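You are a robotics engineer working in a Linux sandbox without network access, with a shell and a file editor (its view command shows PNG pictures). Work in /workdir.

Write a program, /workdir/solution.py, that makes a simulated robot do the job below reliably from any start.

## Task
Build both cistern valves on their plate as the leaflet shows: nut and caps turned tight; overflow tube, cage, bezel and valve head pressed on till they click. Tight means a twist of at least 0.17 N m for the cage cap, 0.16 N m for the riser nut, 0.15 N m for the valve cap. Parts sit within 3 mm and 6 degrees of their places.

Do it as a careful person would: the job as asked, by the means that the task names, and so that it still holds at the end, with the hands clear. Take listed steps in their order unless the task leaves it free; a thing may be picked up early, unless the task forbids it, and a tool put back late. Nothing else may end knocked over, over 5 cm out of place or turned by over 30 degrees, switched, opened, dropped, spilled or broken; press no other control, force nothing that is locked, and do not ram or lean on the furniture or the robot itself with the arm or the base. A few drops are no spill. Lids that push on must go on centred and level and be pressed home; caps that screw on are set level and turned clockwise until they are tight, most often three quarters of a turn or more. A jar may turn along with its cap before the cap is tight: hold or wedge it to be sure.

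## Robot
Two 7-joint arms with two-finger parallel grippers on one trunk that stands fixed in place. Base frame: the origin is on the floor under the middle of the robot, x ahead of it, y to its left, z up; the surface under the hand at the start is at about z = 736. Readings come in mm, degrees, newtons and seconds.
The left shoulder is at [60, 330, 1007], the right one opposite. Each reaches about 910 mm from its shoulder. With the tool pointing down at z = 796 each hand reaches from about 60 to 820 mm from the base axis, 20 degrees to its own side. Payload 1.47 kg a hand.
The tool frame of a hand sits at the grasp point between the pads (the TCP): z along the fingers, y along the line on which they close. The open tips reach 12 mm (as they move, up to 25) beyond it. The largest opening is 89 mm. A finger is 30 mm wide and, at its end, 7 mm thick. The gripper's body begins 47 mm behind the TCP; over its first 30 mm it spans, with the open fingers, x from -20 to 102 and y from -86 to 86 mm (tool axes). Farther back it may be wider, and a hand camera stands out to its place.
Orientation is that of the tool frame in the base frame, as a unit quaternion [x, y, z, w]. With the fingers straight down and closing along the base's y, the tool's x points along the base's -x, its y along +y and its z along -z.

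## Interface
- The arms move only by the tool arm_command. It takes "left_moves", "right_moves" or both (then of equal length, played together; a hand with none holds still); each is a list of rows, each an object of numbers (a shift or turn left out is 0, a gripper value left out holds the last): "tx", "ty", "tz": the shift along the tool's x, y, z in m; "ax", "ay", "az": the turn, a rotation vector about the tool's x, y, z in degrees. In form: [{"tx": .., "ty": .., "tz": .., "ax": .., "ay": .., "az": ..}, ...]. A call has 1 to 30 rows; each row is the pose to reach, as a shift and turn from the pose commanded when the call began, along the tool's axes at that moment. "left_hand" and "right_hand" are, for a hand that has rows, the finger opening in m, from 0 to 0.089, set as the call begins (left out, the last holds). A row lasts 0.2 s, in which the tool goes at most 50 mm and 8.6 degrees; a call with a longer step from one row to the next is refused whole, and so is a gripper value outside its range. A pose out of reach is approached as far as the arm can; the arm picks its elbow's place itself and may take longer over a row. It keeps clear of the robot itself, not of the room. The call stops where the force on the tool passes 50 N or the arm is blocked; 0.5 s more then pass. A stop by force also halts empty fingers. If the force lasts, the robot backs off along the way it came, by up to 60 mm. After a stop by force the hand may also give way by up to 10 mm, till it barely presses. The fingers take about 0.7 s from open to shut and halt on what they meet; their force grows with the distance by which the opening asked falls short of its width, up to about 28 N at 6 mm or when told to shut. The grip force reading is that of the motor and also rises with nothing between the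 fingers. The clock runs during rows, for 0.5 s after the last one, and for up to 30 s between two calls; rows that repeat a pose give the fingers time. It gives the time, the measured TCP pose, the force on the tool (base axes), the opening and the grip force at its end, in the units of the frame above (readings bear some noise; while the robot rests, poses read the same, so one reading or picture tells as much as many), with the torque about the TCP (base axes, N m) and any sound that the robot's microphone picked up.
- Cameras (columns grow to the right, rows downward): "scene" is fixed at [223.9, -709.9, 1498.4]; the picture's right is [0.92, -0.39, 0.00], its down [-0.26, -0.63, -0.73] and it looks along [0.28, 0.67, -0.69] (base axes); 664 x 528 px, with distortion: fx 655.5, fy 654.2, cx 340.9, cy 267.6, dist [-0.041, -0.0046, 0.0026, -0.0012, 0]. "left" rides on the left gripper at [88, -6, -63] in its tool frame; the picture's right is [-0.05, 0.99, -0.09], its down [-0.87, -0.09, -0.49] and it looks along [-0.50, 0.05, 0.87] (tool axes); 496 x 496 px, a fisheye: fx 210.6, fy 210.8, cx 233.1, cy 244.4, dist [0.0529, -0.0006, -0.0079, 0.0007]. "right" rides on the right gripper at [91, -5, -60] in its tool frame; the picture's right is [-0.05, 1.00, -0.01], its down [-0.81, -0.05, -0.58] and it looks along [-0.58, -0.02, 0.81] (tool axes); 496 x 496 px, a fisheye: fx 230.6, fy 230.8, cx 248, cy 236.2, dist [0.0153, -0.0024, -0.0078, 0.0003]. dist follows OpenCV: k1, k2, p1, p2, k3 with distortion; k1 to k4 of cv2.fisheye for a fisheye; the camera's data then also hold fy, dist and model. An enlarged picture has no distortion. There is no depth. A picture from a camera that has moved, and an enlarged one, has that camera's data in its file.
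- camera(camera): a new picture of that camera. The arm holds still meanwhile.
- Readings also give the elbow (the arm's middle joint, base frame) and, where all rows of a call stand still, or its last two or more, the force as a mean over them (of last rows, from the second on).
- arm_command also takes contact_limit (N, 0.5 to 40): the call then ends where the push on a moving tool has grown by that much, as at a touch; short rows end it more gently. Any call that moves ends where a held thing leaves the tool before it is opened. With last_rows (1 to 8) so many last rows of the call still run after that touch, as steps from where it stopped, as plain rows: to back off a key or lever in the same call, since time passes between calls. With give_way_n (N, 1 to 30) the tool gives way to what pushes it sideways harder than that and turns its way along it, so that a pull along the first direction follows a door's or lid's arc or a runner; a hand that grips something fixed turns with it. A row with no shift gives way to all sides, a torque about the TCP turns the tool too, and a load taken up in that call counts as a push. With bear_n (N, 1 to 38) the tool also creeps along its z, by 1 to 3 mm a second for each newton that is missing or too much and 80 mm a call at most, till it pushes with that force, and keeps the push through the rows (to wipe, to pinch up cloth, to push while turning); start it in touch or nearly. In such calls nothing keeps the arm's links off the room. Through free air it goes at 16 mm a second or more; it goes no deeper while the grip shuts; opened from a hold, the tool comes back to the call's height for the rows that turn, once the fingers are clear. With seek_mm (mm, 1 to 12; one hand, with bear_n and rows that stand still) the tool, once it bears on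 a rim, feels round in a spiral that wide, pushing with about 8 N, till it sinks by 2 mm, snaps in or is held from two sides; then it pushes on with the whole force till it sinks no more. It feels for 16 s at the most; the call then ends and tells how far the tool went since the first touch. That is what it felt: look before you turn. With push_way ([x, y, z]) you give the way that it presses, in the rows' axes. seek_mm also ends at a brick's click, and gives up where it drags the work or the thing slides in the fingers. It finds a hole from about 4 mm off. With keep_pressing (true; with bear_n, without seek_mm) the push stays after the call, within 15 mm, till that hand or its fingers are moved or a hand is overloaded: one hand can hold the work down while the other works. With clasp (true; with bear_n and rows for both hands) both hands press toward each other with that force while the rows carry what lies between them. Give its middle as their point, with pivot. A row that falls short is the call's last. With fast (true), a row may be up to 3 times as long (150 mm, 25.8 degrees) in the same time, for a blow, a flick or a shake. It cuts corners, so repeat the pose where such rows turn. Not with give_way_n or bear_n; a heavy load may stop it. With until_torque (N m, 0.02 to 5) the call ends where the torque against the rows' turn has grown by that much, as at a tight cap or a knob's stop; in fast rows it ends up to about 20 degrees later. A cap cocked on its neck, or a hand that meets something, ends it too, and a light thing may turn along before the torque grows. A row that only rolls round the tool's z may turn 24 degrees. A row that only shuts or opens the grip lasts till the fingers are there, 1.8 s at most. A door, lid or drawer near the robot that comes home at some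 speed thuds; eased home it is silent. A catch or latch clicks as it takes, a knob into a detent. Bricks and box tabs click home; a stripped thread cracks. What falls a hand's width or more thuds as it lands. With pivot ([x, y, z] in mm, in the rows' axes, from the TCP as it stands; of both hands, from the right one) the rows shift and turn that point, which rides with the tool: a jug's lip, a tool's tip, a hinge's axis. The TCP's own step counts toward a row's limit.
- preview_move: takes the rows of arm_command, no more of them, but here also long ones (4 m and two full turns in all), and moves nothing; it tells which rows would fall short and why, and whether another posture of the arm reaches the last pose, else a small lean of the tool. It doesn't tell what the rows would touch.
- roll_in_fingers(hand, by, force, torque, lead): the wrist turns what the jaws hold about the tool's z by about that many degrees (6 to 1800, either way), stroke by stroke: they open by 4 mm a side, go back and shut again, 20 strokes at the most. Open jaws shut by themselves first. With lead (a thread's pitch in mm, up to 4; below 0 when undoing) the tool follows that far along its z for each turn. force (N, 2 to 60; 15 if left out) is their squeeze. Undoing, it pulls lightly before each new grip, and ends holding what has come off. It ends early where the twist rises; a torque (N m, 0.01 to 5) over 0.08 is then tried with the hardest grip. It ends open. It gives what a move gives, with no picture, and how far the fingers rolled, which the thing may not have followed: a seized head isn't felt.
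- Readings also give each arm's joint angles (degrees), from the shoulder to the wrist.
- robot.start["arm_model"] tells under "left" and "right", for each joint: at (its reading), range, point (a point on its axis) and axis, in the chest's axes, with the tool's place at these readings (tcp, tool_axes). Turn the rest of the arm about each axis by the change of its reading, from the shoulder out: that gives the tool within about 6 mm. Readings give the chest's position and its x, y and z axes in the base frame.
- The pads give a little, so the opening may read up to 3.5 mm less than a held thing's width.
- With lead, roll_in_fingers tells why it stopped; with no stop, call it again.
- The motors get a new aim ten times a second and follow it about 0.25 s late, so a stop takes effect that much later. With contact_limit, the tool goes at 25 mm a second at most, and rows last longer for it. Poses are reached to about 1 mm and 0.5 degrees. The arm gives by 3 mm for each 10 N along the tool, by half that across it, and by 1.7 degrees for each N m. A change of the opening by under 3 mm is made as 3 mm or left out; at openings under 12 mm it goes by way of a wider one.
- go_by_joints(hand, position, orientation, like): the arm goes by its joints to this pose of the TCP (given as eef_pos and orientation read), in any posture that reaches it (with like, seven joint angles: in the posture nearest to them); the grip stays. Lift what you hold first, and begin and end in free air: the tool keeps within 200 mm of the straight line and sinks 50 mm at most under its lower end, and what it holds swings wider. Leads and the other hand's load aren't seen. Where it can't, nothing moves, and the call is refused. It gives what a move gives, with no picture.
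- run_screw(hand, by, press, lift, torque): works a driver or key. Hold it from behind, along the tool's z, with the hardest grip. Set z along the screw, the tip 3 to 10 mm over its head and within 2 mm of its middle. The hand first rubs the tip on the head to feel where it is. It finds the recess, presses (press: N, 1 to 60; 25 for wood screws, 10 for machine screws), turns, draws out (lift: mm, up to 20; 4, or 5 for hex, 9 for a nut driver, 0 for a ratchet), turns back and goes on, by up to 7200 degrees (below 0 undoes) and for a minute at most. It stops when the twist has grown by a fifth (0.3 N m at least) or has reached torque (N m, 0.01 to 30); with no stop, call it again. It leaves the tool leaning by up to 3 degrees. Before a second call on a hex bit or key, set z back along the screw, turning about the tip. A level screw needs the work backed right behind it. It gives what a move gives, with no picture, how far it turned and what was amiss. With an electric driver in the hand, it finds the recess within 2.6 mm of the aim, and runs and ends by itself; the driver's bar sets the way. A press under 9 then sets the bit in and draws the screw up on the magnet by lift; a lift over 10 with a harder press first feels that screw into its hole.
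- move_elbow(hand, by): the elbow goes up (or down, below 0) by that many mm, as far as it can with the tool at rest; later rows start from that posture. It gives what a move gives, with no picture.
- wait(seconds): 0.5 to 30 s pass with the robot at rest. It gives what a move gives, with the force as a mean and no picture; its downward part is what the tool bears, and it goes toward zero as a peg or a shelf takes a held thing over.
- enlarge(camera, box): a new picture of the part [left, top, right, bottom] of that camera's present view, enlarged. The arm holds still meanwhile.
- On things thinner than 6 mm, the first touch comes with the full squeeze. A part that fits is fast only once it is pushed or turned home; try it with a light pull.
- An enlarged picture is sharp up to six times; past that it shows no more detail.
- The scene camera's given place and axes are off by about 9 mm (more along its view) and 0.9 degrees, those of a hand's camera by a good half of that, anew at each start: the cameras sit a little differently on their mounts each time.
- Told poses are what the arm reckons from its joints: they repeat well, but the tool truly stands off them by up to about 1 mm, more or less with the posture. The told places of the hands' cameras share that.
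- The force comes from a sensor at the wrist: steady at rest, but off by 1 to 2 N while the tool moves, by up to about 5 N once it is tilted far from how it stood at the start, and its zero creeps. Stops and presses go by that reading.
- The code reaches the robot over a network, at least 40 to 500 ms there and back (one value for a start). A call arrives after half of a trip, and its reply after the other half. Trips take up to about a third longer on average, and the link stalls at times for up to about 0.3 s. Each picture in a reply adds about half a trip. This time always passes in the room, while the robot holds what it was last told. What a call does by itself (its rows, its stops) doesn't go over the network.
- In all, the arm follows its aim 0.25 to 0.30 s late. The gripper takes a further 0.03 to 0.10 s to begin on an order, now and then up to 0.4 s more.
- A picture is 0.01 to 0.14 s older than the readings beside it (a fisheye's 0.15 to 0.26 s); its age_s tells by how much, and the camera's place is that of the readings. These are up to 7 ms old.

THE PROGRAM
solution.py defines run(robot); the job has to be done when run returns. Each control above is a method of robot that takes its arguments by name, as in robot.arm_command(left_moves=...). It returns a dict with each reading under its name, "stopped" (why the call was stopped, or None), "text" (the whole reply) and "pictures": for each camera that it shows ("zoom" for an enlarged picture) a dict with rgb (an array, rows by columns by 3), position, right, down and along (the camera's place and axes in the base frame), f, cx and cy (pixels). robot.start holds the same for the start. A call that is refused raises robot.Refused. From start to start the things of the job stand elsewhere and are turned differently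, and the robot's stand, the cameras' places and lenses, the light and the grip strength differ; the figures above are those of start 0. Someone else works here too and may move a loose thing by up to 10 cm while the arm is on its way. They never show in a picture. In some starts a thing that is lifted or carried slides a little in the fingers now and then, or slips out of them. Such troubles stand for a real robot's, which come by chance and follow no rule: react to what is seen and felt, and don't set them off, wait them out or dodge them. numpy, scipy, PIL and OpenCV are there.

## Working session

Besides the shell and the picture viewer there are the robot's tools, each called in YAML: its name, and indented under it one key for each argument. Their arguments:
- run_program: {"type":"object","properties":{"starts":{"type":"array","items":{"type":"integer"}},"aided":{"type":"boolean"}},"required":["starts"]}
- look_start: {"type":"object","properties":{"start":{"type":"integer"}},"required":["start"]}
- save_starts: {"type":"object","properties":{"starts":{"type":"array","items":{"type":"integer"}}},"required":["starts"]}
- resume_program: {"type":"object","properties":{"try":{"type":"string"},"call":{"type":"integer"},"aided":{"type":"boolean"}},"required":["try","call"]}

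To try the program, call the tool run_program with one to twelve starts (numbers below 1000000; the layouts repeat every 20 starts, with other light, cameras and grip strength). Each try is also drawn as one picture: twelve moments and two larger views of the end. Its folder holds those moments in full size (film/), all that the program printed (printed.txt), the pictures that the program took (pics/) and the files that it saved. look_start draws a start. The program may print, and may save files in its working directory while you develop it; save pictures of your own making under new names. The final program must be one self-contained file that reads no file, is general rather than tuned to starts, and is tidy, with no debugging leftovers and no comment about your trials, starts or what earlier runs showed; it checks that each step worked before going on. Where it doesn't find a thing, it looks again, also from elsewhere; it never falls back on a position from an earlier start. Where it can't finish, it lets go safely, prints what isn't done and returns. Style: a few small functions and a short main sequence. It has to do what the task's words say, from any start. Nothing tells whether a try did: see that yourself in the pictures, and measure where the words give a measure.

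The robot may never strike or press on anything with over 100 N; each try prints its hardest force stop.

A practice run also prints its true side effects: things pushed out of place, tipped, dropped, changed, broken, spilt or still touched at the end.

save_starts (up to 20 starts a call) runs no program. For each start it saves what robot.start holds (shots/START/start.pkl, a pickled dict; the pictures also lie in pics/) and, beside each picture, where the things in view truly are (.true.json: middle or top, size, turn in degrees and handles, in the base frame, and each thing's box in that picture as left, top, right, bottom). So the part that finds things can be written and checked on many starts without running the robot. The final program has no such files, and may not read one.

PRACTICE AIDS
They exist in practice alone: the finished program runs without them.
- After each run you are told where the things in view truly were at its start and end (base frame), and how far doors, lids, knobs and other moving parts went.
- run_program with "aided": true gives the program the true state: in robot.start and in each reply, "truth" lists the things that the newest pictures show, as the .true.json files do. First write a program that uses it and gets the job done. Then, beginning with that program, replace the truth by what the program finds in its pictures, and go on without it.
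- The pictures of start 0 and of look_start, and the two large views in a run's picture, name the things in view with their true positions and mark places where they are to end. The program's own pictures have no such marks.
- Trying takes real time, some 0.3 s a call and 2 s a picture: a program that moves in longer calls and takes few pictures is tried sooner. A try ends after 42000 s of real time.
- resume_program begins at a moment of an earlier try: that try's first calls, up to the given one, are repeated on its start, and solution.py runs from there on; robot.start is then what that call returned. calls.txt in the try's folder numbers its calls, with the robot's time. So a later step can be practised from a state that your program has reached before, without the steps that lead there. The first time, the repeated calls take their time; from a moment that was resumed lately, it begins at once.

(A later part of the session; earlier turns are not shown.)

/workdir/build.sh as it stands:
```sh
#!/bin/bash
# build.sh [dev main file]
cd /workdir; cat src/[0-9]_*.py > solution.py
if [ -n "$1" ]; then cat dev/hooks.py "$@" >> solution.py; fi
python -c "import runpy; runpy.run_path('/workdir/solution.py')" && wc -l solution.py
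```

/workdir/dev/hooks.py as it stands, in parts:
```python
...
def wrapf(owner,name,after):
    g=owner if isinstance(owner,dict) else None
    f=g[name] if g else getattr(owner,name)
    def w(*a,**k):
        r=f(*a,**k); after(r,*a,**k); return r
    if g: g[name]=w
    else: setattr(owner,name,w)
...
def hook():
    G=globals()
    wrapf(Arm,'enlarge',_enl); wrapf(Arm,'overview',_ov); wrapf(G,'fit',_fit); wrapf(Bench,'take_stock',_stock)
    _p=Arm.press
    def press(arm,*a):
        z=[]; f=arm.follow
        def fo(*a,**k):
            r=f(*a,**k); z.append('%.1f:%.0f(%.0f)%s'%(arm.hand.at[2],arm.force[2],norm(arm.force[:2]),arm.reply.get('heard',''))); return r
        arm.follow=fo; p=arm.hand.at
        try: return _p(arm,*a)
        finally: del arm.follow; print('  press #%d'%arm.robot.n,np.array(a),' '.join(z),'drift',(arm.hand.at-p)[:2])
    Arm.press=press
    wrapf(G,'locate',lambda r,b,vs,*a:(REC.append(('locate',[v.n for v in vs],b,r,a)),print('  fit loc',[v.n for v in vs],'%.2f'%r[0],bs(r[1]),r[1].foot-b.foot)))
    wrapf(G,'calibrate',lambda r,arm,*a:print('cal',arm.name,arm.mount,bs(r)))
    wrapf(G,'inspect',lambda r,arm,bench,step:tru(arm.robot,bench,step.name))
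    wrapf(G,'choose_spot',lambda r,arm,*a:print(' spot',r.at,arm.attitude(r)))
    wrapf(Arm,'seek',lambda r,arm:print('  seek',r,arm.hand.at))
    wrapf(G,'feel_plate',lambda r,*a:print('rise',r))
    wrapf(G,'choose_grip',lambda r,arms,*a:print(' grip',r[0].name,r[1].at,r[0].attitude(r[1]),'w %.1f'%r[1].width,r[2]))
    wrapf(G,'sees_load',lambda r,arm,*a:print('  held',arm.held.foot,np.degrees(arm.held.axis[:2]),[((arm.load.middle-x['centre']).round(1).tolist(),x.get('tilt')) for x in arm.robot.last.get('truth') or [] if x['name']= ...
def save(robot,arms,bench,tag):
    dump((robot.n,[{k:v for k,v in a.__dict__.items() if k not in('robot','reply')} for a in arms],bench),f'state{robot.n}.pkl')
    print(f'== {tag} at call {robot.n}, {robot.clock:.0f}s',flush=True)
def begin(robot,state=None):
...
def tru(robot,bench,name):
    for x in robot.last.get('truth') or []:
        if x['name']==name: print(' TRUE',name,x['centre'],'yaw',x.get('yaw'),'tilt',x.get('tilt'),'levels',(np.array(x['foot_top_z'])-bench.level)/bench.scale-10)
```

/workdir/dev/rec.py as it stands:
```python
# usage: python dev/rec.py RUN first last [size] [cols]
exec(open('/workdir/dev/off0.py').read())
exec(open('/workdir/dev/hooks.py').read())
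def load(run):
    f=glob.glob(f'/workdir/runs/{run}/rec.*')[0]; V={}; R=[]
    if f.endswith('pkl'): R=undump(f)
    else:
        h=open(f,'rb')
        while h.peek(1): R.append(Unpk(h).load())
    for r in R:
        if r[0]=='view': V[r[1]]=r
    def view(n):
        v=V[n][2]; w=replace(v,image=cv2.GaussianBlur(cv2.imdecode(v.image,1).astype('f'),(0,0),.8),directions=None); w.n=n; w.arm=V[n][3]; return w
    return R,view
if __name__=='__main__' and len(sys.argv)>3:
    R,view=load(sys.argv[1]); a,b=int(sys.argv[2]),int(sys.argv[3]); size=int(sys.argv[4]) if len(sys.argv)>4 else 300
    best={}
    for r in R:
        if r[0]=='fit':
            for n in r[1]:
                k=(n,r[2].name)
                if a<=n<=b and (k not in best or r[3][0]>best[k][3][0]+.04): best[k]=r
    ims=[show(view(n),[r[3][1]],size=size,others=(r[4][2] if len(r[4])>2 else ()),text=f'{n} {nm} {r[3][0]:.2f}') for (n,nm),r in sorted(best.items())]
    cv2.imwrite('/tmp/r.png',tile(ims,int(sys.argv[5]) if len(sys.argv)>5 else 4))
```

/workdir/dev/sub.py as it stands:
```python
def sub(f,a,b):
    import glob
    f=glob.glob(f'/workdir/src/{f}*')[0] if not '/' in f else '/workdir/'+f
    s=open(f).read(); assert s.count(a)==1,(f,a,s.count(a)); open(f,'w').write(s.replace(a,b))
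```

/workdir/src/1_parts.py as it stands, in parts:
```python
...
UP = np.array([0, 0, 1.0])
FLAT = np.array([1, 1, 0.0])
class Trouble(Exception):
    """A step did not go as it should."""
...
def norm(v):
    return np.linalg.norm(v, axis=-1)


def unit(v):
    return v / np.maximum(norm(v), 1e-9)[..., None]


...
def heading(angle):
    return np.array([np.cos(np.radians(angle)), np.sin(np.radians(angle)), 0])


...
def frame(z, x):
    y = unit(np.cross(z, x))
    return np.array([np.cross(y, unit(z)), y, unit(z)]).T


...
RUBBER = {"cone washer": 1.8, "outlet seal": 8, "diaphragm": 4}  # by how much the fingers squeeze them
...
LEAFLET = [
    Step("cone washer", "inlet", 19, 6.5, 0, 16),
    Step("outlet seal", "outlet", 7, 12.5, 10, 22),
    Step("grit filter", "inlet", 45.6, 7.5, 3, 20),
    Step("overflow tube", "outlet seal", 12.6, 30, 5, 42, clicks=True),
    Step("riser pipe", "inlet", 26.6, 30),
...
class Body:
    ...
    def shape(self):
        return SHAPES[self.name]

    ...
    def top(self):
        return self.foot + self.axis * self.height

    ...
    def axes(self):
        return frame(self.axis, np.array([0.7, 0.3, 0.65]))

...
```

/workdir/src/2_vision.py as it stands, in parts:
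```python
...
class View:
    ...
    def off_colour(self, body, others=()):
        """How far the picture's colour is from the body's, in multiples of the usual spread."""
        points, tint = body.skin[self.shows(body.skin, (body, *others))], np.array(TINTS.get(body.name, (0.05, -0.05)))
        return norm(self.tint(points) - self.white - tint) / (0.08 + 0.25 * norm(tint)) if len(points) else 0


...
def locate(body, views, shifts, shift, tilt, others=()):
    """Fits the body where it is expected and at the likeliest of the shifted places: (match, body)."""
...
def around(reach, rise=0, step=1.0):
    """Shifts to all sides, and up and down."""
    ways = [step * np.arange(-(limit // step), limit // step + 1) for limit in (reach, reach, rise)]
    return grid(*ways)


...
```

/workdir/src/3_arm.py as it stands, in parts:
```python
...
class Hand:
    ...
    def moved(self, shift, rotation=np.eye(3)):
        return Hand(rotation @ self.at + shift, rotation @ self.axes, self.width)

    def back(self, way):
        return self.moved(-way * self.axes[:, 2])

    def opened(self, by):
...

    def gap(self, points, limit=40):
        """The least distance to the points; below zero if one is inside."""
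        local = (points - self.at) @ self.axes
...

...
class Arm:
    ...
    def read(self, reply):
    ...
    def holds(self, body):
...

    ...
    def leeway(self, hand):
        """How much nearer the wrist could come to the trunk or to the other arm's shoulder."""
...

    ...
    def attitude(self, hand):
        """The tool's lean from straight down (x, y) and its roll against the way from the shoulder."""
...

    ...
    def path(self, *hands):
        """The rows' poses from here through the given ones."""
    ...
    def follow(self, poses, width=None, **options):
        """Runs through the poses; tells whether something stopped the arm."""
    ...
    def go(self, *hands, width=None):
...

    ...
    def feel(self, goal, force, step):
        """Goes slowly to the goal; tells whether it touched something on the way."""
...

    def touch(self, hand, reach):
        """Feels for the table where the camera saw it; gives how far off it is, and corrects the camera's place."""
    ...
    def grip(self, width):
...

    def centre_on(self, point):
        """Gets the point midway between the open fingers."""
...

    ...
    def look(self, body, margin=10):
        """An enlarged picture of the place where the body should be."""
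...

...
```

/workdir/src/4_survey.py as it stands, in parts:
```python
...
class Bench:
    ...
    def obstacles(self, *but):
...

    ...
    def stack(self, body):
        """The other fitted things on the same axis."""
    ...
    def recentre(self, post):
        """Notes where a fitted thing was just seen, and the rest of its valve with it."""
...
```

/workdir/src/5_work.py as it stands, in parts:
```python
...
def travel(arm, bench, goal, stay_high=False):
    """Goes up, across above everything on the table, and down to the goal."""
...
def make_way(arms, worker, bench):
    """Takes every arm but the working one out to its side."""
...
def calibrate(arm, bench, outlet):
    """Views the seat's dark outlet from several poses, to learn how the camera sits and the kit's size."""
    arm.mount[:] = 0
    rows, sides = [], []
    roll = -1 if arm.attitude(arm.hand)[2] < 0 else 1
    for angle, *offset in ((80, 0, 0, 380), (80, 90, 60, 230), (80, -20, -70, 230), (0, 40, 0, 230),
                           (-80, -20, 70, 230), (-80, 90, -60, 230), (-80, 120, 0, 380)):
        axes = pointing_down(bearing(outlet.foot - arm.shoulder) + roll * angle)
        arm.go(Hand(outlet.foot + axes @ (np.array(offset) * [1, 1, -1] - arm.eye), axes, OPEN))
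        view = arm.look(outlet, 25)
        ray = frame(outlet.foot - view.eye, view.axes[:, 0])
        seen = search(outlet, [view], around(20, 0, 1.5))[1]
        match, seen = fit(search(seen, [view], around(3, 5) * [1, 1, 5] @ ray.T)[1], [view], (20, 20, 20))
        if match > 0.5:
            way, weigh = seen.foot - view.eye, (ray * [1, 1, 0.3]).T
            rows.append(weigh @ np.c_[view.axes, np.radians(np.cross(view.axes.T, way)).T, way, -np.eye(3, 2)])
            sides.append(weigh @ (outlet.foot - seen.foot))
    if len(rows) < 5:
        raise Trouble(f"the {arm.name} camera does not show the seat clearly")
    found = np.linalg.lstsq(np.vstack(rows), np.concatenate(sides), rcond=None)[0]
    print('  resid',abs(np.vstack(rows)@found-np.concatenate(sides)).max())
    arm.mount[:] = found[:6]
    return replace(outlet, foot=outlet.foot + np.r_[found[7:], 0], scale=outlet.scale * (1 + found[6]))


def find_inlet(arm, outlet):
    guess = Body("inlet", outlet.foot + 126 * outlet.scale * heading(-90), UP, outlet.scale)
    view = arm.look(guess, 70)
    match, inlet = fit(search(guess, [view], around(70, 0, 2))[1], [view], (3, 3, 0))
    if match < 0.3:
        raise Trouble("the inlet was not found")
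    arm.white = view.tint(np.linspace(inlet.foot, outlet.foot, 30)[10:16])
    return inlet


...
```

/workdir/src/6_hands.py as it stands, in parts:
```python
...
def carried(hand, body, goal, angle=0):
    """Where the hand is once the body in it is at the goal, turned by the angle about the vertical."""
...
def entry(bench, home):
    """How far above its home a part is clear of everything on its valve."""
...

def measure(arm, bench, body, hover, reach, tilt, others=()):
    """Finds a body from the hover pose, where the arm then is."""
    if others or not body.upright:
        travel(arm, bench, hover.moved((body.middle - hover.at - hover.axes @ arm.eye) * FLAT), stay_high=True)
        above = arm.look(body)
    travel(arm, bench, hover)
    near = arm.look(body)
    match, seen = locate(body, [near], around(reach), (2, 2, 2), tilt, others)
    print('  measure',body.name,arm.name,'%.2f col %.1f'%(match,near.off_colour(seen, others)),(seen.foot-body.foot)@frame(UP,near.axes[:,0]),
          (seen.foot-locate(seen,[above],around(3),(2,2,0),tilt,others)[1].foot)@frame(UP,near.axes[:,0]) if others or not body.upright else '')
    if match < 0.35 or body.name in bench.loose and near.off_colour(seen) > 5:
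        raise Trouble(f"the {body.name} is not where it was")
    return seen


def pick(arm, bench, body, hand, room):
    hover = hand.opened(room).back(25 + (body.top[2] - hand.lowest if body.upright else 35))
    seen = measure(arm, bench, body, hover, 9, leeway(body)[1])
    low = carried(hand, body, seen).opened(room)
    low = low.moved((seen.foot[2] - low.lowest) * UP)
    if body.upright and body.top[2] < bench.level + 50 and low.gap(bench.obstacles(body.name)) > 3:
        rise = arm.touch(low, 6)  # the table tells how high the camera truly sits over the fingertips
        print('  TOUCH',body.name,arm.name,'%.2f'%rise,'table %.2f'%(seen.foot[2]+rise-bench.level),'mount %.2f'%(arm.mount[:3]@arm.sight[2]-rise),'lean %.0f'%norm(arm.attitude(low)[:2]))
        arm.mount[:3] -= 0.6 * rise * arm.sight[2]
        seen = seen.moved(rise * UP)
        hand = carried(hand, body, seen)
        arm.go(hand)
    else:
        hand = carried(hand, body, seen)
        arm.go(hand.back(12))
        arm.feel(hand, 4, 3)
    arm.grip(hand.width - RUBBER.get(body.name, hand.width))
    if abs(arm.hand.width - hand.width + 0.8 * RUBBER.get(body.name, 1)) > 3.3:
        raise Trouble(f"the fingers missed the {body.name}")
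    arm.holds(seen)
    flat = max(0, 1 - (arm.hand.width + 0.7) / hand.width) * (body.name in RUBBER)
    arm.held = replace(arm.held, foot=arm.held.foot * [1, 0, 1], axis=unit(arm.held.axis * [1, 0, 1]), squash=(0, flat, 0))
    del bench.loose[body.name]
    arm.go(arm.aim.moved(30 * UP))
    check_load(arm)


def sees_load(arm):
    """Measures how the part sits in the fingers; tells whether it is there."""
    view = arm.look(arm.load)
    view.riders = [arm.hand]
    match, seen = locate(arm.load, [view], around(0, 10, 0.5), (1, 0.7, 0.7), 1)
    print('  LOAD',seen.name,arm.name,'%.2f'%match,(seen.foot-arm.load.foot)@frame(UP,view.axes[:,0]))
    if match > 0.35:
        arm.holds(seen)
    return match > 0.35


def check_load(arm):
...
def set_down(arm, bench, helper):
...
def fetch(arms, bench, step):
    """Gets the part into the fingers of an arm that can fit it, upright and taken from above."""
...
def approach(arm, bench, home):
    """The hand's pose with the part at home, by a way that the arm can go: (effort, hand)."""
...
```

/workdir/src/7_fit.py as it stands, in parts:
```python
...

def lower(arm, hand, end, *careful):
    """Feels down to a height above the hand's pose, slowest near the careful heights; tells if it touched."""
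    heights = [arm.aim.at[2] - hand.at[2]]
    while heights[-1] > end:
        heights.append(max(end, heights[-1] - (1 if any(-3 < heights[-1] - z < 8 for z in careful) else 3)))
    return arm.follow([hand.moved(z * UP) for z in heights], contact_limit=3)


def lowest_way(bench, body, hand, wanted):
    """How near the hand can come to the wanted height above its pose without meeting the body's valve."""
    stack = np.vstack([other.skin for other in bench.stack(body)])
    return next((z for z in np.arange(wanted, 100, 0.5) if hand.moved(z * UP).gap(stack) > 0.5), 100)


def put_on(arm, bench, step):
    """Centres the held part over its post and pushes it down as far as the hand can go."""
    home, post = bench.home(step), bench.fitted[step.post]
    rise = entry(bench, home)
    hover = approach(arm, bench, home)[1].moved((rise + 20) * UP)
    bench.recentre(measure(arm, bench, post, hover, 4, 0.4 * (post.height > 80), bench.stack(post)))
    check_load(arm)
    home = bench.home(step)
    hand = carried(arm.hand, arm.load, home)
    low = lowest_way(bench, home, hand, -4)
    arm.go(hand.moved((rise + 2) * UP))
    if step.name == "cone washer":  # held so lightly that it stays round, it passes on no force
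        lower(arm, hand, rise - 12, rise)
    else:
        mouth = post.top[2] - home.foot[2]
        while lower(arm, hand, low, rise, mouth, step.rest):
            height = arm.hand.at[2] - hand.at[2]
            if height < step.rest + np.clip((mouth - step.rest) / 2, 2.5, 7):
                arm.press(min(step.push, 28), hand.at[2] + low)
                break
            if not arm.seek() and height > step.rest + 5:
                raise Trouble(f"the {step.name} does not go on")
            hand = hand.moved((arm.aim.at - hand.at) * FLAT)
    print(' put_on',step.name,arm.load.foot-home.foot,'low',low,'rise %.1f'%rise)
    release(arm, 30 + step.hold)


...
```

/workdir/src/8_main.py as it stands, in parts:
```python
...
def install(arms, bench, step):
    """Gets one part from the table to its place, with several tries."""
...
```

```bash
cd /workdir; for r in 044_start3 042_start3 044_start0; do sed '/^stock/,$d' runs/$r/printed.txt | grep -E "outlet|resid" | cut -c1-110; done; python dev/rec.py 044_start3 1 27 250 8
```

```text
  fit [14] 0.83 outlet [466.02 132.41 787.77] ax[-0. -0.] s0.960
  fit [16] 0.82 outlet [474.76 137.29 774.84] ax[-0.  0.] s0.960
  fit [18] 0.82 outlet [459.16 135.68 775.84] ax[-0.  0.] s0.960
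  fit [20] 0.83 outlet [470.28 129.04 774.91] ax[ 0. -0.] s0.960
  fit [22] 0.83 outlet [458.45 132.13 773.87] ax[ 0. -0.] s0.960
  fit [24] 0.82 outlet [467.23 118.92 776.18] ax[ 0. -0.] s0.960
  fit [26] 0.69 outlet [461.8  122.66 771.73] ax[0. 0.] s0.960
  resid 4.00240309614064
cal left [ 2.24 -0.7   5.63 -0.2  -0.3  -0.4 ] outlet [464.5  131.15 750.  ] ax[0. 0.] s1.039
  fit [72] 0.83 outlet [465.02 128.82 746.48] ax[0. 0.] s1.039
  fit [74] 0.83 outlet [465.09 130.2  744.02] ax[ 0. -0.] s1.039
  fit [76] 0.83 outlet [465.46 127.13 744.88] ax[-0. -0.] s1.039
  fit [78] 0.82 outlet [461.96 130.09 744.48] ax[0. 0.] s1.039
  fit [80] 0.83 outlet [461.02 132.23 744.45] ax[-0. -0.] s1.039
  fit [82] 0.83 outlet [463.93 134.36 744.4 ] ax[-0.  0.] s1.039
  fit [84] 0.83 outlet [464.75 132.62 747.58] ax[-0. -0.] s1.039
  resid 0.26908214283920895
cal right [-0.06 -2.75 -4.09 -0.28  0.24 -0.25] outlet [464.19 131.35 742.64] ax[0. 0.] s1.059
  fit [14] 0.83 outlet [466.23 132.14 786.13] ax[ 0. -0.] s0.960
  fit [16] 0.82 outlet [474.05 137.09 773.56] ax[-0.  0.] s0.960
  fit [18] 0.82 outlet [459.68 135.43 774.39] ax[-0.  0.] s0.960
  fit [20] 0.83 outlet [470.04 129.   773.85] ax[ 0. -0.] s0.960
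  fit [22] 0.83 outlet [458.79 131.52 772.6 ] ax[ 0. -0.] s0.960
  fit [24] 0.82 outlet [467.05 119.41 774.63] ax[ 0. -0.] s0.960
  fit [26] 0.82 outlet [460.16 119.18 787.54] ax[ 0. -0.] s0.960
  resid [[ 2.1   1.73  0.14  3.05  3.76  4.86  7.06]
cal left [ 2.16 -0.07  5.23  0.02  0.54 -0.82] outlet [466.15 130.89 750.  ] ax[0. 0.] s0.971
  fit [71] 0.83 outlet [465.18 128.75 769.89] ax[0. 0.] s0.971
  fit [73] 0.83 outlet [464.55 136.64 758.19] ax[0. 0.] s0.971
  fit [75] 0.83 outlet [462.72 124.05 758.4 ] ax[-0. -0.] s0.971
  fit [77] 0.83 outlet [463.88 132.06 758.31] ax[0. 0.] s0.971
  fit [79] 0.83 outlet [458.52 129.4  758.2 ] ax[-0.  0.] s0.971
  fit [81] 0.83 outlet [470.22 134.58 757.9 ] ax[-0.  0.] s0.971
  fit [83] 0.82 outlet [470.86 128.7  770.28] ax[-0.  0.] s0.971
  resid [[-0.19  0.06  0.08  0.01  0.09 -0.26  0.18]
cal right [ 0.46 -2.55 -3.56 -0.21  0.16 -0.24] outlet [464.24 131.36 742.74] ax[0. 0.] s1.051
  fit [14] 0.82 outlet [477.31 100.15 743.15] ax[0. 0.] s0.960
  fit [16] 0.82 outlet [476.95 100.77 743.69] ax[-0.  0.] s0.960
  fit [18] 0.82 outlet [476.76 100.11 744.19] ax[-0.  0.] s0.960
  fit [20] 0.83 outlet [481.13 117.37 743.31] ax[-0. -0.] s0.960
  fit [22] 0.83 outlet [498.19 115.81 743.31] ax[-0.  0.] s0.960
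  fit [24] 0.83 outlet [498.67 115.75 743.52] ax[-0.  0.] s0.960
  fit [26] 0.82 outlet [498.15 115.59 743.88] ax[-0. -0.] s0.960
  resid 0.19059469206375024
cal left [  6.69  -7.96 -11.47  -0.05  -0.06  -0.24] outlet [489.02 106.24 750.  ] ax[0. 0.] s0.961
  fit [71] 0.83 outlet [490.44 106.29 745.83] ax[ 0. -0.] s0.961
  fit [73] 0.83 outlet [490.23 105.02 745.71] ax[-0. -0.] s0.961
  fit [75] 0.82 outlet [490.85 105.45 746.96] ax[-0. -0.] s0.961
  fit [77] 0.82 outlet [486.87 103.85 746.38] ax[0. 0.] s0.961
  fit [79] 0.82 outlet [484.47 106.88 746.26] ax[-0. -0.] s0.961
  fit [81] 0.82 outlet [485.   107.49 746.45] ax[-0.  0.] s0.961
  fit [83] 0.82 outlet [485.39 106.5  746.94] ax[-0.  0.] s0.961
  resid 0.2755911815948775
cal right [-1.1  -1.19 -4.9  -0.28 -0.01 -0.22] outlet [487.74 106.78 749.74] ax[0. 0.] s0.961
```

View /tmp/r.png

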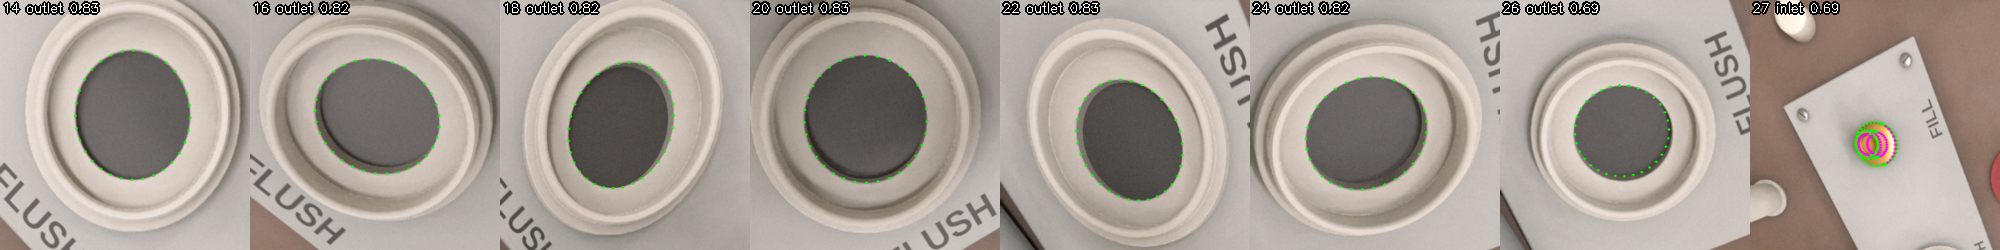

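```bash
cd /workdir; python - <<'EOF'
import sys; sys.path.insert(0,'dev')
from sub import sub
sub('5_','around(3, 5) * [1, 1, 5] @ ray.T','around(3, 11) * [1, 1, 5] @ ray.T')
sub('5_','        if match > 0.5:\n            way','        if match > 0.74:\n            way')
sub('5_','outlet.foot + 126 * outlet.scale','outlet.foot + 124.6 * outlet.scale')
s=open('src/6_hands.py').read()
a=s.index('def measure'); b=s.index('def sees_load')
s=s[:a]+'''def measure(arm, bench, body, hover, reach, tilt, others=()):
    """Finds a body from straight above it and from the hover pose, where the arm then is."""
    travel(arm, bench, hover.moved((body.middle - hover.at - hover.axes @ arm.eye) * FLAT), stay_high=True)
    above = arm.look(body)
    travel(arm, bench, hover)
    near = arm.look(body)
    match, seen = locate(body, [near, above], around(reach), (2, 2, 2), tilt, others)
    print('  measure',body.name,arm.name,'%.2f col %.1f'%(match,near.off_colour(seen, others)),(seen.foot-body.foot)@frame(UP,near.axes[:,0]))
    if match < 0.35 or body.name in bench.loose and near.off_colour(seen) > 5:
        raise Trouble(f"the {body.name} is not where it was")
    return seen


def close_on(arm, body, width):
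    """Shuts the fingers on a part; on rubber only so far that it keeps its shape."""
    squeeze = RUBBER.get(body.name, 0)
    for tries in range(8):
        arm.grip(width - squeeze if squeeze else 0)
        print('  close',body.name,'%.1f %.1f'%(width,arm.hand.width-width))
        if not squeeze or abs(width - arm.hand.width - squeeze) < 0.3 * squeeze + tries / 8:
            break
        arm.grip(width + 4)
    if abs(width - arm.hand.width - 0.8 * max(squeeze, 1)) > 3.3:
        raise Trouble(f"the fingers missed the {body.name}")
    arm.holds(body)
    flat = max(0, 1 - (arm.hand.width + 0.7) / width) * (squeeze > 0)
    arm.held = replace(arm.held, foot=arm.held.foot * [1, 0, 1], axis=unit(arm.held.axis * [1, 0, 1]), squash=(0, flat, 0))


def pick(arm, bench, body, hand, room):
    hover = hand.opened(room).back(25 + (body.top[2] - hand.lowest if body.upright else 35))
    seen = measure(arm, bench, body, hover, 9, leeway(body)[1])
    low = replace(carried(hand, body, seen), width=2 * body.radius).opened(room)
    low = low.moved((seen.foot[2] - low.lowest) * UP)
    if body.upright and body.top[2] < bench.level + 50 and low.gap(bench.obstacles(body.name)) > 3:
        rise = arm.touch(low, 6)
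        seen = seen.moved(rise)
        print('  TOUCH',body.name,arm.name,'%.2f'%rise[2],'table %.2f'%(seen.foot[2]-bench.level),'mount %.2f'%(arm.mount[:3]@arm.sight[2]),'lean %.0f'%norm(arm.attitude(low)[:2]))
        arm.go(carried(hand, body, seen))
    else:
        arm.go(carried(hand, body, seen).back(12))
        arm.feel(carried(hand, body, seen), 4, 3)
    arm.centre_on(seen.middle)
    close_on(arm, seen, hand.width)
    del bench.loose[body.name]
    arm.go(arm.aim.moved(30 * UP))
    check_load(arm)


'''+s[b:]
open('src/6_hands.py','w').write(s)
s=open('src/7_fit.py').read()
a=s.index('def lower'); b=s.index('def lowest_way')
s=s[:a]+'''def lower(arm, hand, end, *careful):
    """Feels down to a height above the hand's pose; tells if it touched.

    Near the careful heights it goes step by step, steering out the arm's wavering and yielding to side forces.
    """
    rest = arm.force
    while (height := arm.aim.at[2] - hand.at[2]) > end + 0.1:
        goal = max([end] + [min(z + 3.5, height - 1.2) for z in careful if height > z - 2])
        push = (arm.force - rest) * FLAT
        give = 0.15 * push * (norm(push) > 1.2)
        hand = hand.moved(give)
        steer = give + 0.7 * (hand.at - arm.hand.at) * FLAT
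        if arm.feel(arm.aim.moved(steer + (goal - height) * UP), 3, 3) or arm.force[2] > rest[2] + 2.5:
            return True
    return False


'''+s[b:]
open('src/7_fit.py','w').write(s)
sub('7_','arm.go(hand.moved((rise + 2) * UP))','arm.go(hand.moved((rise + 4.5) * UP))')
sub('dev/hooks.py',"    wrapf(G,'feel_plate',lambda r,*a:print('rise',r))\n","    wrapf(G,'feel_table',lambda r,arm,b:print('datum',arm.name,arm.datum,arm.hand.at))\n")
EOF
cat > dev/m_a.py <<'EOF'
STATE=None; N=0
def run(robot):
    try:
        robot,arms,bench=begin(robot,STATE)
        for step in LEAFLET[:N]:
            if step.name in bench.fitted: continue
            save(robot,arms,bench,step.name)
            install(arms,bench,step)
        make_way(arms,None,bench)
        save(robot,arms,bench,'end')
    except Exception:
        print(robot.last['text']); traceback.print_exc(file=sys.stdout)
    finally: print(' '*4000)
EOF
./build.sh dev/m_a.py
```

```text
1585 solution.py
```

run_program:
  starts: [0,3]
  aided: true

```text
start 0: the program ran to its end; ended at 171 s after 128 calls; force stops 0; side effects: none; picture: runs/047_start0/film.png
truly, at the start (base frame, mm): outlet seal middle [352.0, 148.0, 744.0], turned 122.0 degrees; half flush float middle [620.0, -9.0, 748.0], turned 7.0 degrees; float spacer middle [576.0, 354.0, 744.0], turned 172.0 degrees; full flush float middle [394.0, -223.0, 744.0], turned 60.0 degrees; ring button middle [315.0, 52.0, 747.0], turned 123.0 degrees; centre button middle [301.0, -100.0, 749.0], turned 153.0 degrees; cone washer middle [451.0, -97.0, 740.0], turned 16.0 degrees; grit filter middle [359.0, -292.0, 746.0], turned -150.0 degrees; riser pipe middle [523.0, -166.0, 780.0], turned 109.0 degrees; float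 stop middle [584.0, -221.0, 743.0], turned 152.0 degrees; fill float middle [654.0, -328.0, 756.0], turned 61.0 degrees; diaphragm middle [510.0, -295.0, 744.0], turned -111.0 degrees; overflow tube middle [595.0, 94.0, 752.0], turned -25.0 degrees; valve cage middle [611.0, 493.0, 768.0], turned 26.0 degrees; cage cap middle [636.0, 87.0, 748.0], turned 171.0 degrees; button bezel middle [498.0, 220.0, 750.0], turned -41.0 degrees
truly, at the end (base frame, mm): outlet seal middle [352.0, 148.0, 744.0], turned 122.0 degrees; half flush float middle [620.0, -9.0, 748.0], turned 7.0 degrees; float spacer middle [576.0, 354.0, 744.0], turned 172.0 degrees; full flush float middle [394.0, -223.0, 744.0], turned 60.0 degrees; ring button middle [315.0, 52.0, 747.0], turned 123.0 degrees; centre button middle [301.0, -100.0, 749.0], turned 153.0 degrees; cone washer middle [451.0, -97.0, 740.0], turned 16.0 degrees; grit filter middle [359.0, -292.0, 746.0], turned -150.0 degrees; riser pipe middle [523.0, -166.0, 780.0], turned 109.0 degrees; float stop middle [584.0, -221.0, 743.0], turned 152.0 degrees; fill float middle [654.0, -328.0, 756.0], turned 61.0 degrees; diaphragm middle [510.0, -295.0, 744.0], turned -111.0 degrees; overflow tube middle [595.0, 94.0, 752.0], turned -25.0 degrees; valve cage middle [611.0, 493.0, 768.0], turned 26.0 degrees; cage cap middle [636.0, 87.0, 748.0], turned 171.0 degrees; button bezel middle [498.0, 220.0, 750.0], turned -41.0 degrees

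start 3: the program ran to its end; ended at 232 s after 129 calls; force stops 0; side effects: none; picture: runs/047_start3/film.png
truly, at the start (base frame, mm): outlet seal middle [360.0, 67.0, 739.0], turned -97.0 degrees; half flush float middle [246.0, 516.0, 743.0], turned 57.0 degrees; float spacer middle [262.0, 392.0, 739.0], turned -154.0 degrees; full flush float middle [373.0, 310.0, 739.0], turned 41.0 degrees; ring button middle [443.0, 330.0, 742.0], turned 103.0 degrees; centre button middle [494.0, -99.0, 744.0], turned 4.0 degrees; cone washer middle [382.0, 246.0, 734.0], turned -156.0 degrees; grit filter middle [304.0, 233.0, 741.0], turned -73.0 degrees; riser pipe middle [585.0, 3.0, 778.0], turned -97.0 degrees; float stop middle [386.0, 447.0, 737.0], turned -136.0 degrees; fill float middle [377.0, -126.0, 751.0], turned 91.0 degrees; diaphragm middle [522.0, -149.0, 738.0], turned 4.0 degrees; overflow tube middle [542.0, 134.0, 748.0], turned 169.0 degrees; valve cage middle [516.0, 468.0, 765.0], turned 168.0 degrees; cage cap middle [449.0, -185.0, 743.0], turned -53.0 degrees; button bezel middle [593.0, -124.0, 745.0], turned 175.0 degrees
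truly, at the end (base frame, mm): outlet seal middle [360.0, 67.0, 739.0], turned -97.0 degrees; half flush float middle [246.0, 516.0, 743.0], turned 57.0 degrees; float spacer middle [262.0, 392.0, 739.0], turned -154.0 degrees; full flush float middle [373.0, 310.0, 739.0], turned 41.0 degrees; ring button middle [443.0, 330.0, 742.0], turned 103.0 degrees; centre button middle [494.0, -99.0, 744.0], turned 4.0 degrees; cone washer middle [382.0, 246.0, 734.0], turned -156.0 degrees; grit filter middle [304.0, 233.0, 741.0], turned -73.0 degrees; riser pipe middle [585.0, 3.0, 778.0], turned -97.0 degrees; float stop middle [386.0, 447.0, 737.0], turned -136.0 degrees; fill float middle [377.0, -126.0, 751.0], turned 91.0 degrees; diaphragm middle [522.0, -149.0, 738.0], turned 4.0 degrees; overflow tube middle [542.0, 134.0, 748.0], turned 169.0 degrees; valve cage middle [516.0, 468.0, 765.0], turned 168.0 degrees; cage cap middle [449.0, -185.0, 743.0], turned -53.0 degrees; button bezel middle [593.0, -124.0, 745.0], turned 175.0 degrees
```

```bash
cd /workdir; grep -hE "^cal|datum|resid|^stock|^==" runs/047*/printed.txt | cut -c1-120; cat > dev/m_x.py <<'EOF'
STATE='/workdir/runs/047_start0/state128.pkl'
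def run(robot):
    try:
        robot,arms,bench=begin(robot,STATE); robot.quiet=True
        step=LEAFLET[0]
        for dx,dy,R in [(0,0,0),(0,1,0),(0,-1,0),(1.2,0,0),(-1.2,0,0),(0,1.7,1.5),(0,-1.7,1.5),(2,0,1.5),(0,1.7,0),(0,-1.7,0)]:
            print('TRIAL',dx,dy,R)
            arm=fetch(arms,bench,step)
            home, post = bench.home(step), bench.fitted[step.post]
            rise = entry(bench, home)
            hover = approach(arm, bench, home)[1].moved((rise + 20) * UP)
            bench.recentre(measure(arm, bench, post, hover, 4, 0, bench.stack(post)))
            check_load(arm)
            home = bench.home(step)
            hand = carried(arm.hand, arm.load, home)
            hand=hand.moved(hand.axes@[dx,dy,0])
            arm.go(hand.moved((rise + 4.5) * UP))
            lower(arm,hand,rise+0.5,rise)
            base=arm.aim; f0=arm.force
            for k in range(5):
                arm.follow([base.moved(R*heading(60*i)-(k+i/6)*1.2*UP) for i in range(1,7)] if R else [base.moved(-(k+1)*1.2*UP)])
                print('   z %.1f'%(arm.hand.at[2]-hand.at[2]-rise),((arm.hand.at-hand.at)@hand.axes)[:2],(arm.force-f0)@hand.axes,arm.hand.width,arm.reply[arm.name+'_grip_force'])
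            arm.follow([base.moved(-7*UP)])
            sees_load(arm); tru(robot,bench,step.name)
            arm.go(base.moved(20*UP))
            check_load(arm)
            set_down(arm,bench,arm)
    except Exception:
        print(robot.last['text']); traceback.print_exc(file=sys.stdout)
    finally: print(' '*4000)
EOF
./build.sh dev/m_x.py
```

```text
  resid 0.2691848367223204
cal left [  6.21  -7.39 -12.7   -0.07   0.07  -0.26] outlet [489.02 106.36 751.2 ] ax[0. 0.] s0.961
  resid 0.32792065799863757
cal right [-1.42 -0.18 -6.11 -0.23  0.05 -0.23] outlet [487.74 106.78 751.2 ] ax[0. 0.] s0.962
stock 19 level 740.4 scale 0.962 fill float [ 652. -328.  759.]; full flush float [ 393. -223.  748.]; valve head [346. 
datum left [0.   0.   2.09] [478.3  329.7  764.69]
datum right [0.   0.   4.19] [ 430.   -341.2   764.69]
== end at call 128, 171s
  resid 0.18574526504377264
cal left [ 2.92  2.03  4.32  0.3  -0.51 -0.39] outlet [464.69 131.26 751.2 ] ax[0. 0.] s1.057
  resid 0.2557571381863135
cal right [ -0.48   1.76 -11.15  -0.13   0.19  -0.14] outlet [464.08 131.43 751.2 ] ax[0. 0.] s1.058
stock 19 level 739.3 scale 1.058 full flush float [369. 311. 748.]; half flush float [243. 516. 752.]; float spacer [259
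datum left [0.  0.  9.1] [478.2 258.2 763.6]
datum right [0.  0.  9.2] [ 477.9 -294.4  763.6]
== end at call 129, 232s
1602 solution.py
```

resume_program:
  try: "047_start0"
  call: 128
  aided: true

```text
start 0: the program ran to its end; ended at 261 s after 77 calls; force stops 0; side effects: the hand isn't clear of fill washer; picture: runs/048_start0/film.png
truly, at the start (base frame, mm): outlet seal middle [352.0, 148.0, 744.0], turned 122.0 degrees; half flush float middle [620.0, -9.0, 748.0], turned 7.0 degrees; float spacer middle [576.0, 354.0, 744.0], turned 172.0 degrees; full flush float middle [394.0, -223.0, 744.0], turned 60.0 degrees; ring button middle [315.0, 52.0, 747.0], turned 123.0 degrees; centre button middle [301.0, -100.0, 749.0], turned 153.0 degrees; cone washer middle [451.0, -97.0, 740.0], turned 16.0 degrees; grit filter middle [359.0, -292.0, 746.0], turned -150.0 degrees; riser pipe middle [523.0, -166.0, 780.0], turned 109.0 degrees; float stop middle [584.0, -221.0, 743.0], turned 152.0 degrees; fill float middle [654.0, -328.0, 756.0], turned 61.0 degrees; diaphragm middle [510.0, -295.0, 744.0], turned -111.0 degrees; overflow tube middle [595.0, 94.0, 752.0], turned -25.0 degrees; valve cage middle [611.0, 493.0, 768.0], turned 26.0 degrees; cage cap middle [636.0, 87.0, 748.0], turned 171.0 degrees; button bezel middle [498.0, 220.0, 750.0], turned -41.0 degrees
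truly, at the end (base frame, mm): outlet seal middle [352.0, 148.0, 744.0], turned 122.0 degrees; half flush float middle [620.0, -9.0, 748.0], turned 7.0 degrees; float spacer middle [576.0, 354.0, 744.0], turned 172.0 degrees; full flush float middle [394.0, -223.0, 744.0], turned 60.0 degrees; ring button middle [315.0, 52.0, 747.0], turned 123.0 degrees; centre button middle [301.0, -100.0, 749.0], turned 153.0 degrees; cone washer middle [501.0, -13.0, 800.0], turned -37.0 degrees; grit filter middle [359.0, -292.0, 746.0], turned -150.0 degrees; riser pipe middle [523.0, -166.0, 780.0], turned 109.0 degrees; float stop middle [584.0, -221.0, 743.0], turned 152.0 degrees; fill float middle [654.0, -328.0, 756.0], turned 61.0 degrees; diaphragm middle [510.0, -295.0, 744.0], turned -111.0 degrees; overflow tube middle [595.0, 94.0, 752.0], turned -25.0 degrees; valve cage middle [611.0, 493.0, 768.0], turned 26.0 degrees; cage cap middle [636.0, 87.0, 748.0], turned 171.0 degrees; button bezel middle [498.0, 220.0, 750.0], turned -41.0 degrees
```

```bash
cd /workdir; grep -vE "fit loc|^ *$|press|^ grip|spot" runs/048_start0/printed.txt | sed 's/ q \[.*//' | cut -c1-150 | head -120
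```

```text
TRIAL 0 0 0
  measure cone washer right 0.86 col 0.1 [-0.4  1.3  0.2]
  #136 186s arm_ r {'contact_limit': 3} 10 [451.7, -96.8, 760.1] F [0.1, 0.5, -0.2] M [-0.06, 0.02, 0.0] w 41.3 0.1 stopped in row 9 (right hand): the
  TOUCH cone washer right -0.10 table 0.15 mount -0.55 lean 0
  close cone washer 27.7 -1.8
  LOAD cone washer right 0.78 [-0.17 -0.38 -0.03]
  held [ 0.41 -0.19 27.14] [0.05 0.09] [([-0.7, -0.5, 4.5], 0)]
  measure inlet right 0.82 col 6.0 [-1.02 -1.32 -0.28]
  LOAD cone washer right 0.77 [ 0.18 -0.27 -0.12]
  held [ 0.13 -0.02 27.26] [0.01 0.07] [([-0.9, -0.3, 4.2], 0)]
   z -1.1 [0.17 0.05] [0.02 0.14 0.  ] 25.9 0.5
   z -2.0 [0.11 0.13] [0.3  0.09 0.3 ] 25.9 1.1
   z -3.1 [0.17 0.05] [-0.16 -0.11  0.1 ] 26.5 1.5
   z -4.6 [-0.08 -0.12] [-0.34  0.13  0.1 ] 27.5 4.9
   z -5.7 [-0.2   0.04] [-0.36 -0.01  0.1 ] 27.5 5.2
  LOAD cone washer right 0.46 [-0.   -0.22  0.32]
  held [-0.09 -0.04 26.94] [0.24 0.17] [([-1.0, -0.7, 4.6], 6)]
 TRUE cone washer [501.0, -12.0, 798.0] yaw -28.0 tilt 6 levels [43.63 56.11]
  LOAD cone washer right 0.43 [-0.05 -0.16  0.1 ]
  held [-0.24 -0.09 26.84] [0.29 0.27] [([-1.0, -1.1, 5.3], 7)]
  #166 218s arm_ r {'contact_limit': 3} 16 [477.6, -438.4, 763.8] F [-0.3, 0.1, 0.3] M [-0.05, 0.0, 0.0] w 27.5 5.3 stopped in row 9 (right hand): the
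TRIAL 0 1 0
  measure cone washer right 0.83 col 0.6 [-0.07  0.97  0.36]
  #176 232s arm_ r {'contact_limit': 3} 10 [478.1, -438.2, 760.5] F [-0.4, 0.3, 0.4] M [-0.01, -0.02, -0.01] w 41.3 0.0 stopped in row 8 (right hand):
  TOUCH cone washer right 0.09 table 0.45 mount -0.64 lean 0
  close cone washer 27.7 -3.4
  close cone washer 27.7 -1.8
  LOAD cone washer right 0.78 [-0.33 -0.1  -0.36]
  held [-0.07 -0.33 27.17] [0.22 0.14] [([-0.5, 0.5, 4.5], 0)]
  measure inlet right 0.85 col 5.3 [-0.12 -0.22 -1.  ]
  LOAD cone washer right 0.77 [-0.03 -0.44  0.17]
  held [-0.51 -0.38 27.  ] [0.34 0.31] [([-0.6, -0.7, 4.0], 0)]
   z -0.3 [0.59 0.15] [-0.22 -0.03  0.1 ] 25.7 1.1
   z -1.4 [ 0.37 -0.61] [ 0.56 -2.04 -0.71] 25.7 0.9
   z -2.1 [ 0.51 -0.64] [-1.34 -2.25 -2.42] 25.9 1.7
   z -2.4 [ 0.59 -0.58] [-0.52 -2.9  -3.02] 26.5 1.9
   z -2.7 [ 0.75 -0.47] [-0.42 -1.98 -3.51] 26.5 2.4
  LOAD cone washer right 0.41 [-0.03 -0.06  1.13]
  held [-0.55 -0.41 25.87] [0.7  0.21] [([-0.1, 0.7, 5.3], 19)]
 TRUE cone washer [501.0, -13.0, 800.0] yaw -37.0 tilt 19 levels [42.59 61.31]
  LOAD cone washer right 0.08 [ 0.01 -0.04  0.03]
  held [-0.55 -0.41 25.87] [0.7  0.21] [([-0.0, -0.4, 29.5], 18)]
5.11 times; it has an f, cx and cy of its own
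Traceback (most recent call last):
  File "solution.py", line 1598, in run
    check_load(arm)
    ~~~~~~~~~~^^^^^
  File "solution.py", line 1131, in check_load
    raise Trouble(f"the {arm.held.name} has slipped")
<run_path>.Trouble: the cone washer has slipped
```

```bash
cd /workdir; python - <<'EOF'
import sys; sys.path.insert(0,'dev')
from sub import sub
sub('7_','''        goal = max([end] + [min(z + 3.5, height - 1.2) for z in careful if height > z - 2])
        push = (arm.force - rest) * FLAT
        give = 0.15 * push * (norm(push) > 1.2)
''','''        goal = max([end] + [min(z + 2.5, height - 0.9) for z in careful if height > z - 3.5])
        push = (arm.force - rest) * FLAT
        print('   z %.1f'%(arm.hand.at[2]-hand.at[2]-careful[0]),((arm.hand.at-h0)@hand.axes)[:2],(arm.force-rest)@hand.axes,arm.hand.width,arm.reply[arm.name+'_grip_force'])
        give = unit(push) * np.clip(0.4 * norm(push) - 0.25, 0, 0.6)
''')
sub('7_','''    rest = arm.force
''','''    rest = arm.force
    h0=hand.at
''')
s=open('dev/m_x.py').read()
a=s.index("            lower(arm,hand,rise+0.5"); b=s.index("            sees_load")
s=s[:a]+"            print('touched',lower(arm,hand,rise-6,rise)); base=arm.aim\n"+s[b:]
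s=s.replace("[(0,0,0),(0,1,0),(0,-1,0),(1.2,0,0),(-1.2,0,0),(0,1.7,1.5),(0,-1.7,1.5),(2,0,1.5),(0,1.7,0),(0,-1.7,0)]","[(0,1,0),(0,-1,0),(1.2,0,0),(-1.2,0,0),(0,1.7,0),(0,-1.7,0),(2,0,0),(-2,0,0)]")
open('dev/m_x.py','w').write(s)
EOF
./build.sh dev/m_x.py; python dev/rec.py 048_start0 145 205 330 6
```

```text
1599 solution.py
```

resume_program:
  try: "047_start0"
  call: 128
  aided: true

```text
start 0: the program ran to its end; ended at 211 s after 34 calls; force stops 0; side effects: none; picture: runs/049_start0/film.png
truly, at the start (base frame, mm): outlet seal middle [352.0, 148.0, 744.0], turned 122.0 degrees; half flush float middle [620.0, -9.0, 748.0], turned 7.0 degrees; float spacer middle [576.0, 354.0, 744.0], turned 172.0 degrees; full flush float middle [394.0, -223.0, 744.0], turned 60.0 degrees; ring button middle [315.0, 52.0, 747.0], turned 123.0 degrees; centre button middle [301.0, -100.0, 749.0], turned 153.0 degrees; cone washer middle [451.0, -97.0, 740.0], turned 16.0 degrees; grit filter middle [359.0, -292.0, 746.0], turned -150.0 degrees; riser pipe middle [523.0, -166.0, 780.0], turned 109.0 degrees; float stop middle [584.0, -221.0, 743.0], turned 152.0 degrees; fill float middle [654.0, -328.0, 756.0], turned 61.0 degrees; diaphragm middle [510.0, -295.0, 744.0], turned -111.0 degrees; overflow tube middle [595.0, 94.0, 752.0], turned -25.0 degrees; valve cage middle [611.0, 493.0, 768.0], turned 26.0 degrees; cage cap middle [636.0, 87.0, 748.0], turned 171.0 degrees; button bezel middle [498.0, 220.0, 750.0], turned -41.0 degrees
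truly, at the end (base frame, mm): outlet seal middle [352.0, 148.0, 744.0], turned 122.0 degrees; half flush float middle [620.0, -9.0, 748.0], turned 7.0 degrees; float spacer middle [576.0, 354.0, 744.0], turned 172.0 degrees; full flush float middle [394.0, -223.0, 744.0], turned 60.0 degrees; ring button middle [315.0, 52.0, 747.0], turned 123.0 degrees; centre button middle [301.0, -100.0, 749.0], turned 153.0 degrees; cone washer middle [501.0, -13.0, 768.0], turned -26.0 degrees; grit filter middle [359.0, -292.0, 746.0], turned -150.0 degrees; riser pipe middle [523.0, -166.0, 780.0], turned 109.0 degrees; float stop middle [584.0, -221.0, 743.0], turned 152.0 degrees; fill float middle [654.0, -328.0, 756.0], turned 61.0 degrees; diaphragm middle [510.0, -295.0, 744.0], turned -111.0 degrees; overflow tube middle [595.0, 94.0, 752.0], turned -25.0 degrees; valve cage middle [611.0, 493.0, 768.0], turned 26.0 degrees; cage cap middle [636.0, 87.0, 748.0], turned 171.0 degrees; button bezel middle [498.0, 220.0, 750.0], turned -41.0 degrees
```

```bash
cd /workdir; grep -E "TRIAL|close|   z -|touched|TRUE|Trouble" runs/049_start0/printed.txt | sed 's/ q \[.*//' | cut -c1-150 | head -120
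```

```text
TRIAL 0 1 0
  close cone washer 27.7 -1.8
   z -0.7 [-0.43 -0.32] [-0.25  0.19  0.1 ] 25.7 0.9
   z -1.6 [-0.07 -0.31] [ 0.08  0.06 -0.1 ] 25.9 1.0
   z -1.5 [ 0.51 -0.27] [-0.02 -1.36 -0.9 ] 25.7 1.0
   z -2.4 [ 0.1  -0.56] [ 0.88 -1.94 -1.51] 25.9 1.4
   z -3.4 [ 0.16 -0.65] [ 0.02 -0.72 -1.2 ] 25.7 0.9
touched False
 TRUE cone washer [501.0, -13.0, 768.0] yaw -26.0 tilt 0 levels [14.51 21.79]
    raise Trouble(f"the {arm.held.name} has slipped")
<run_path>.Trouble: the cone washer has slipped
```

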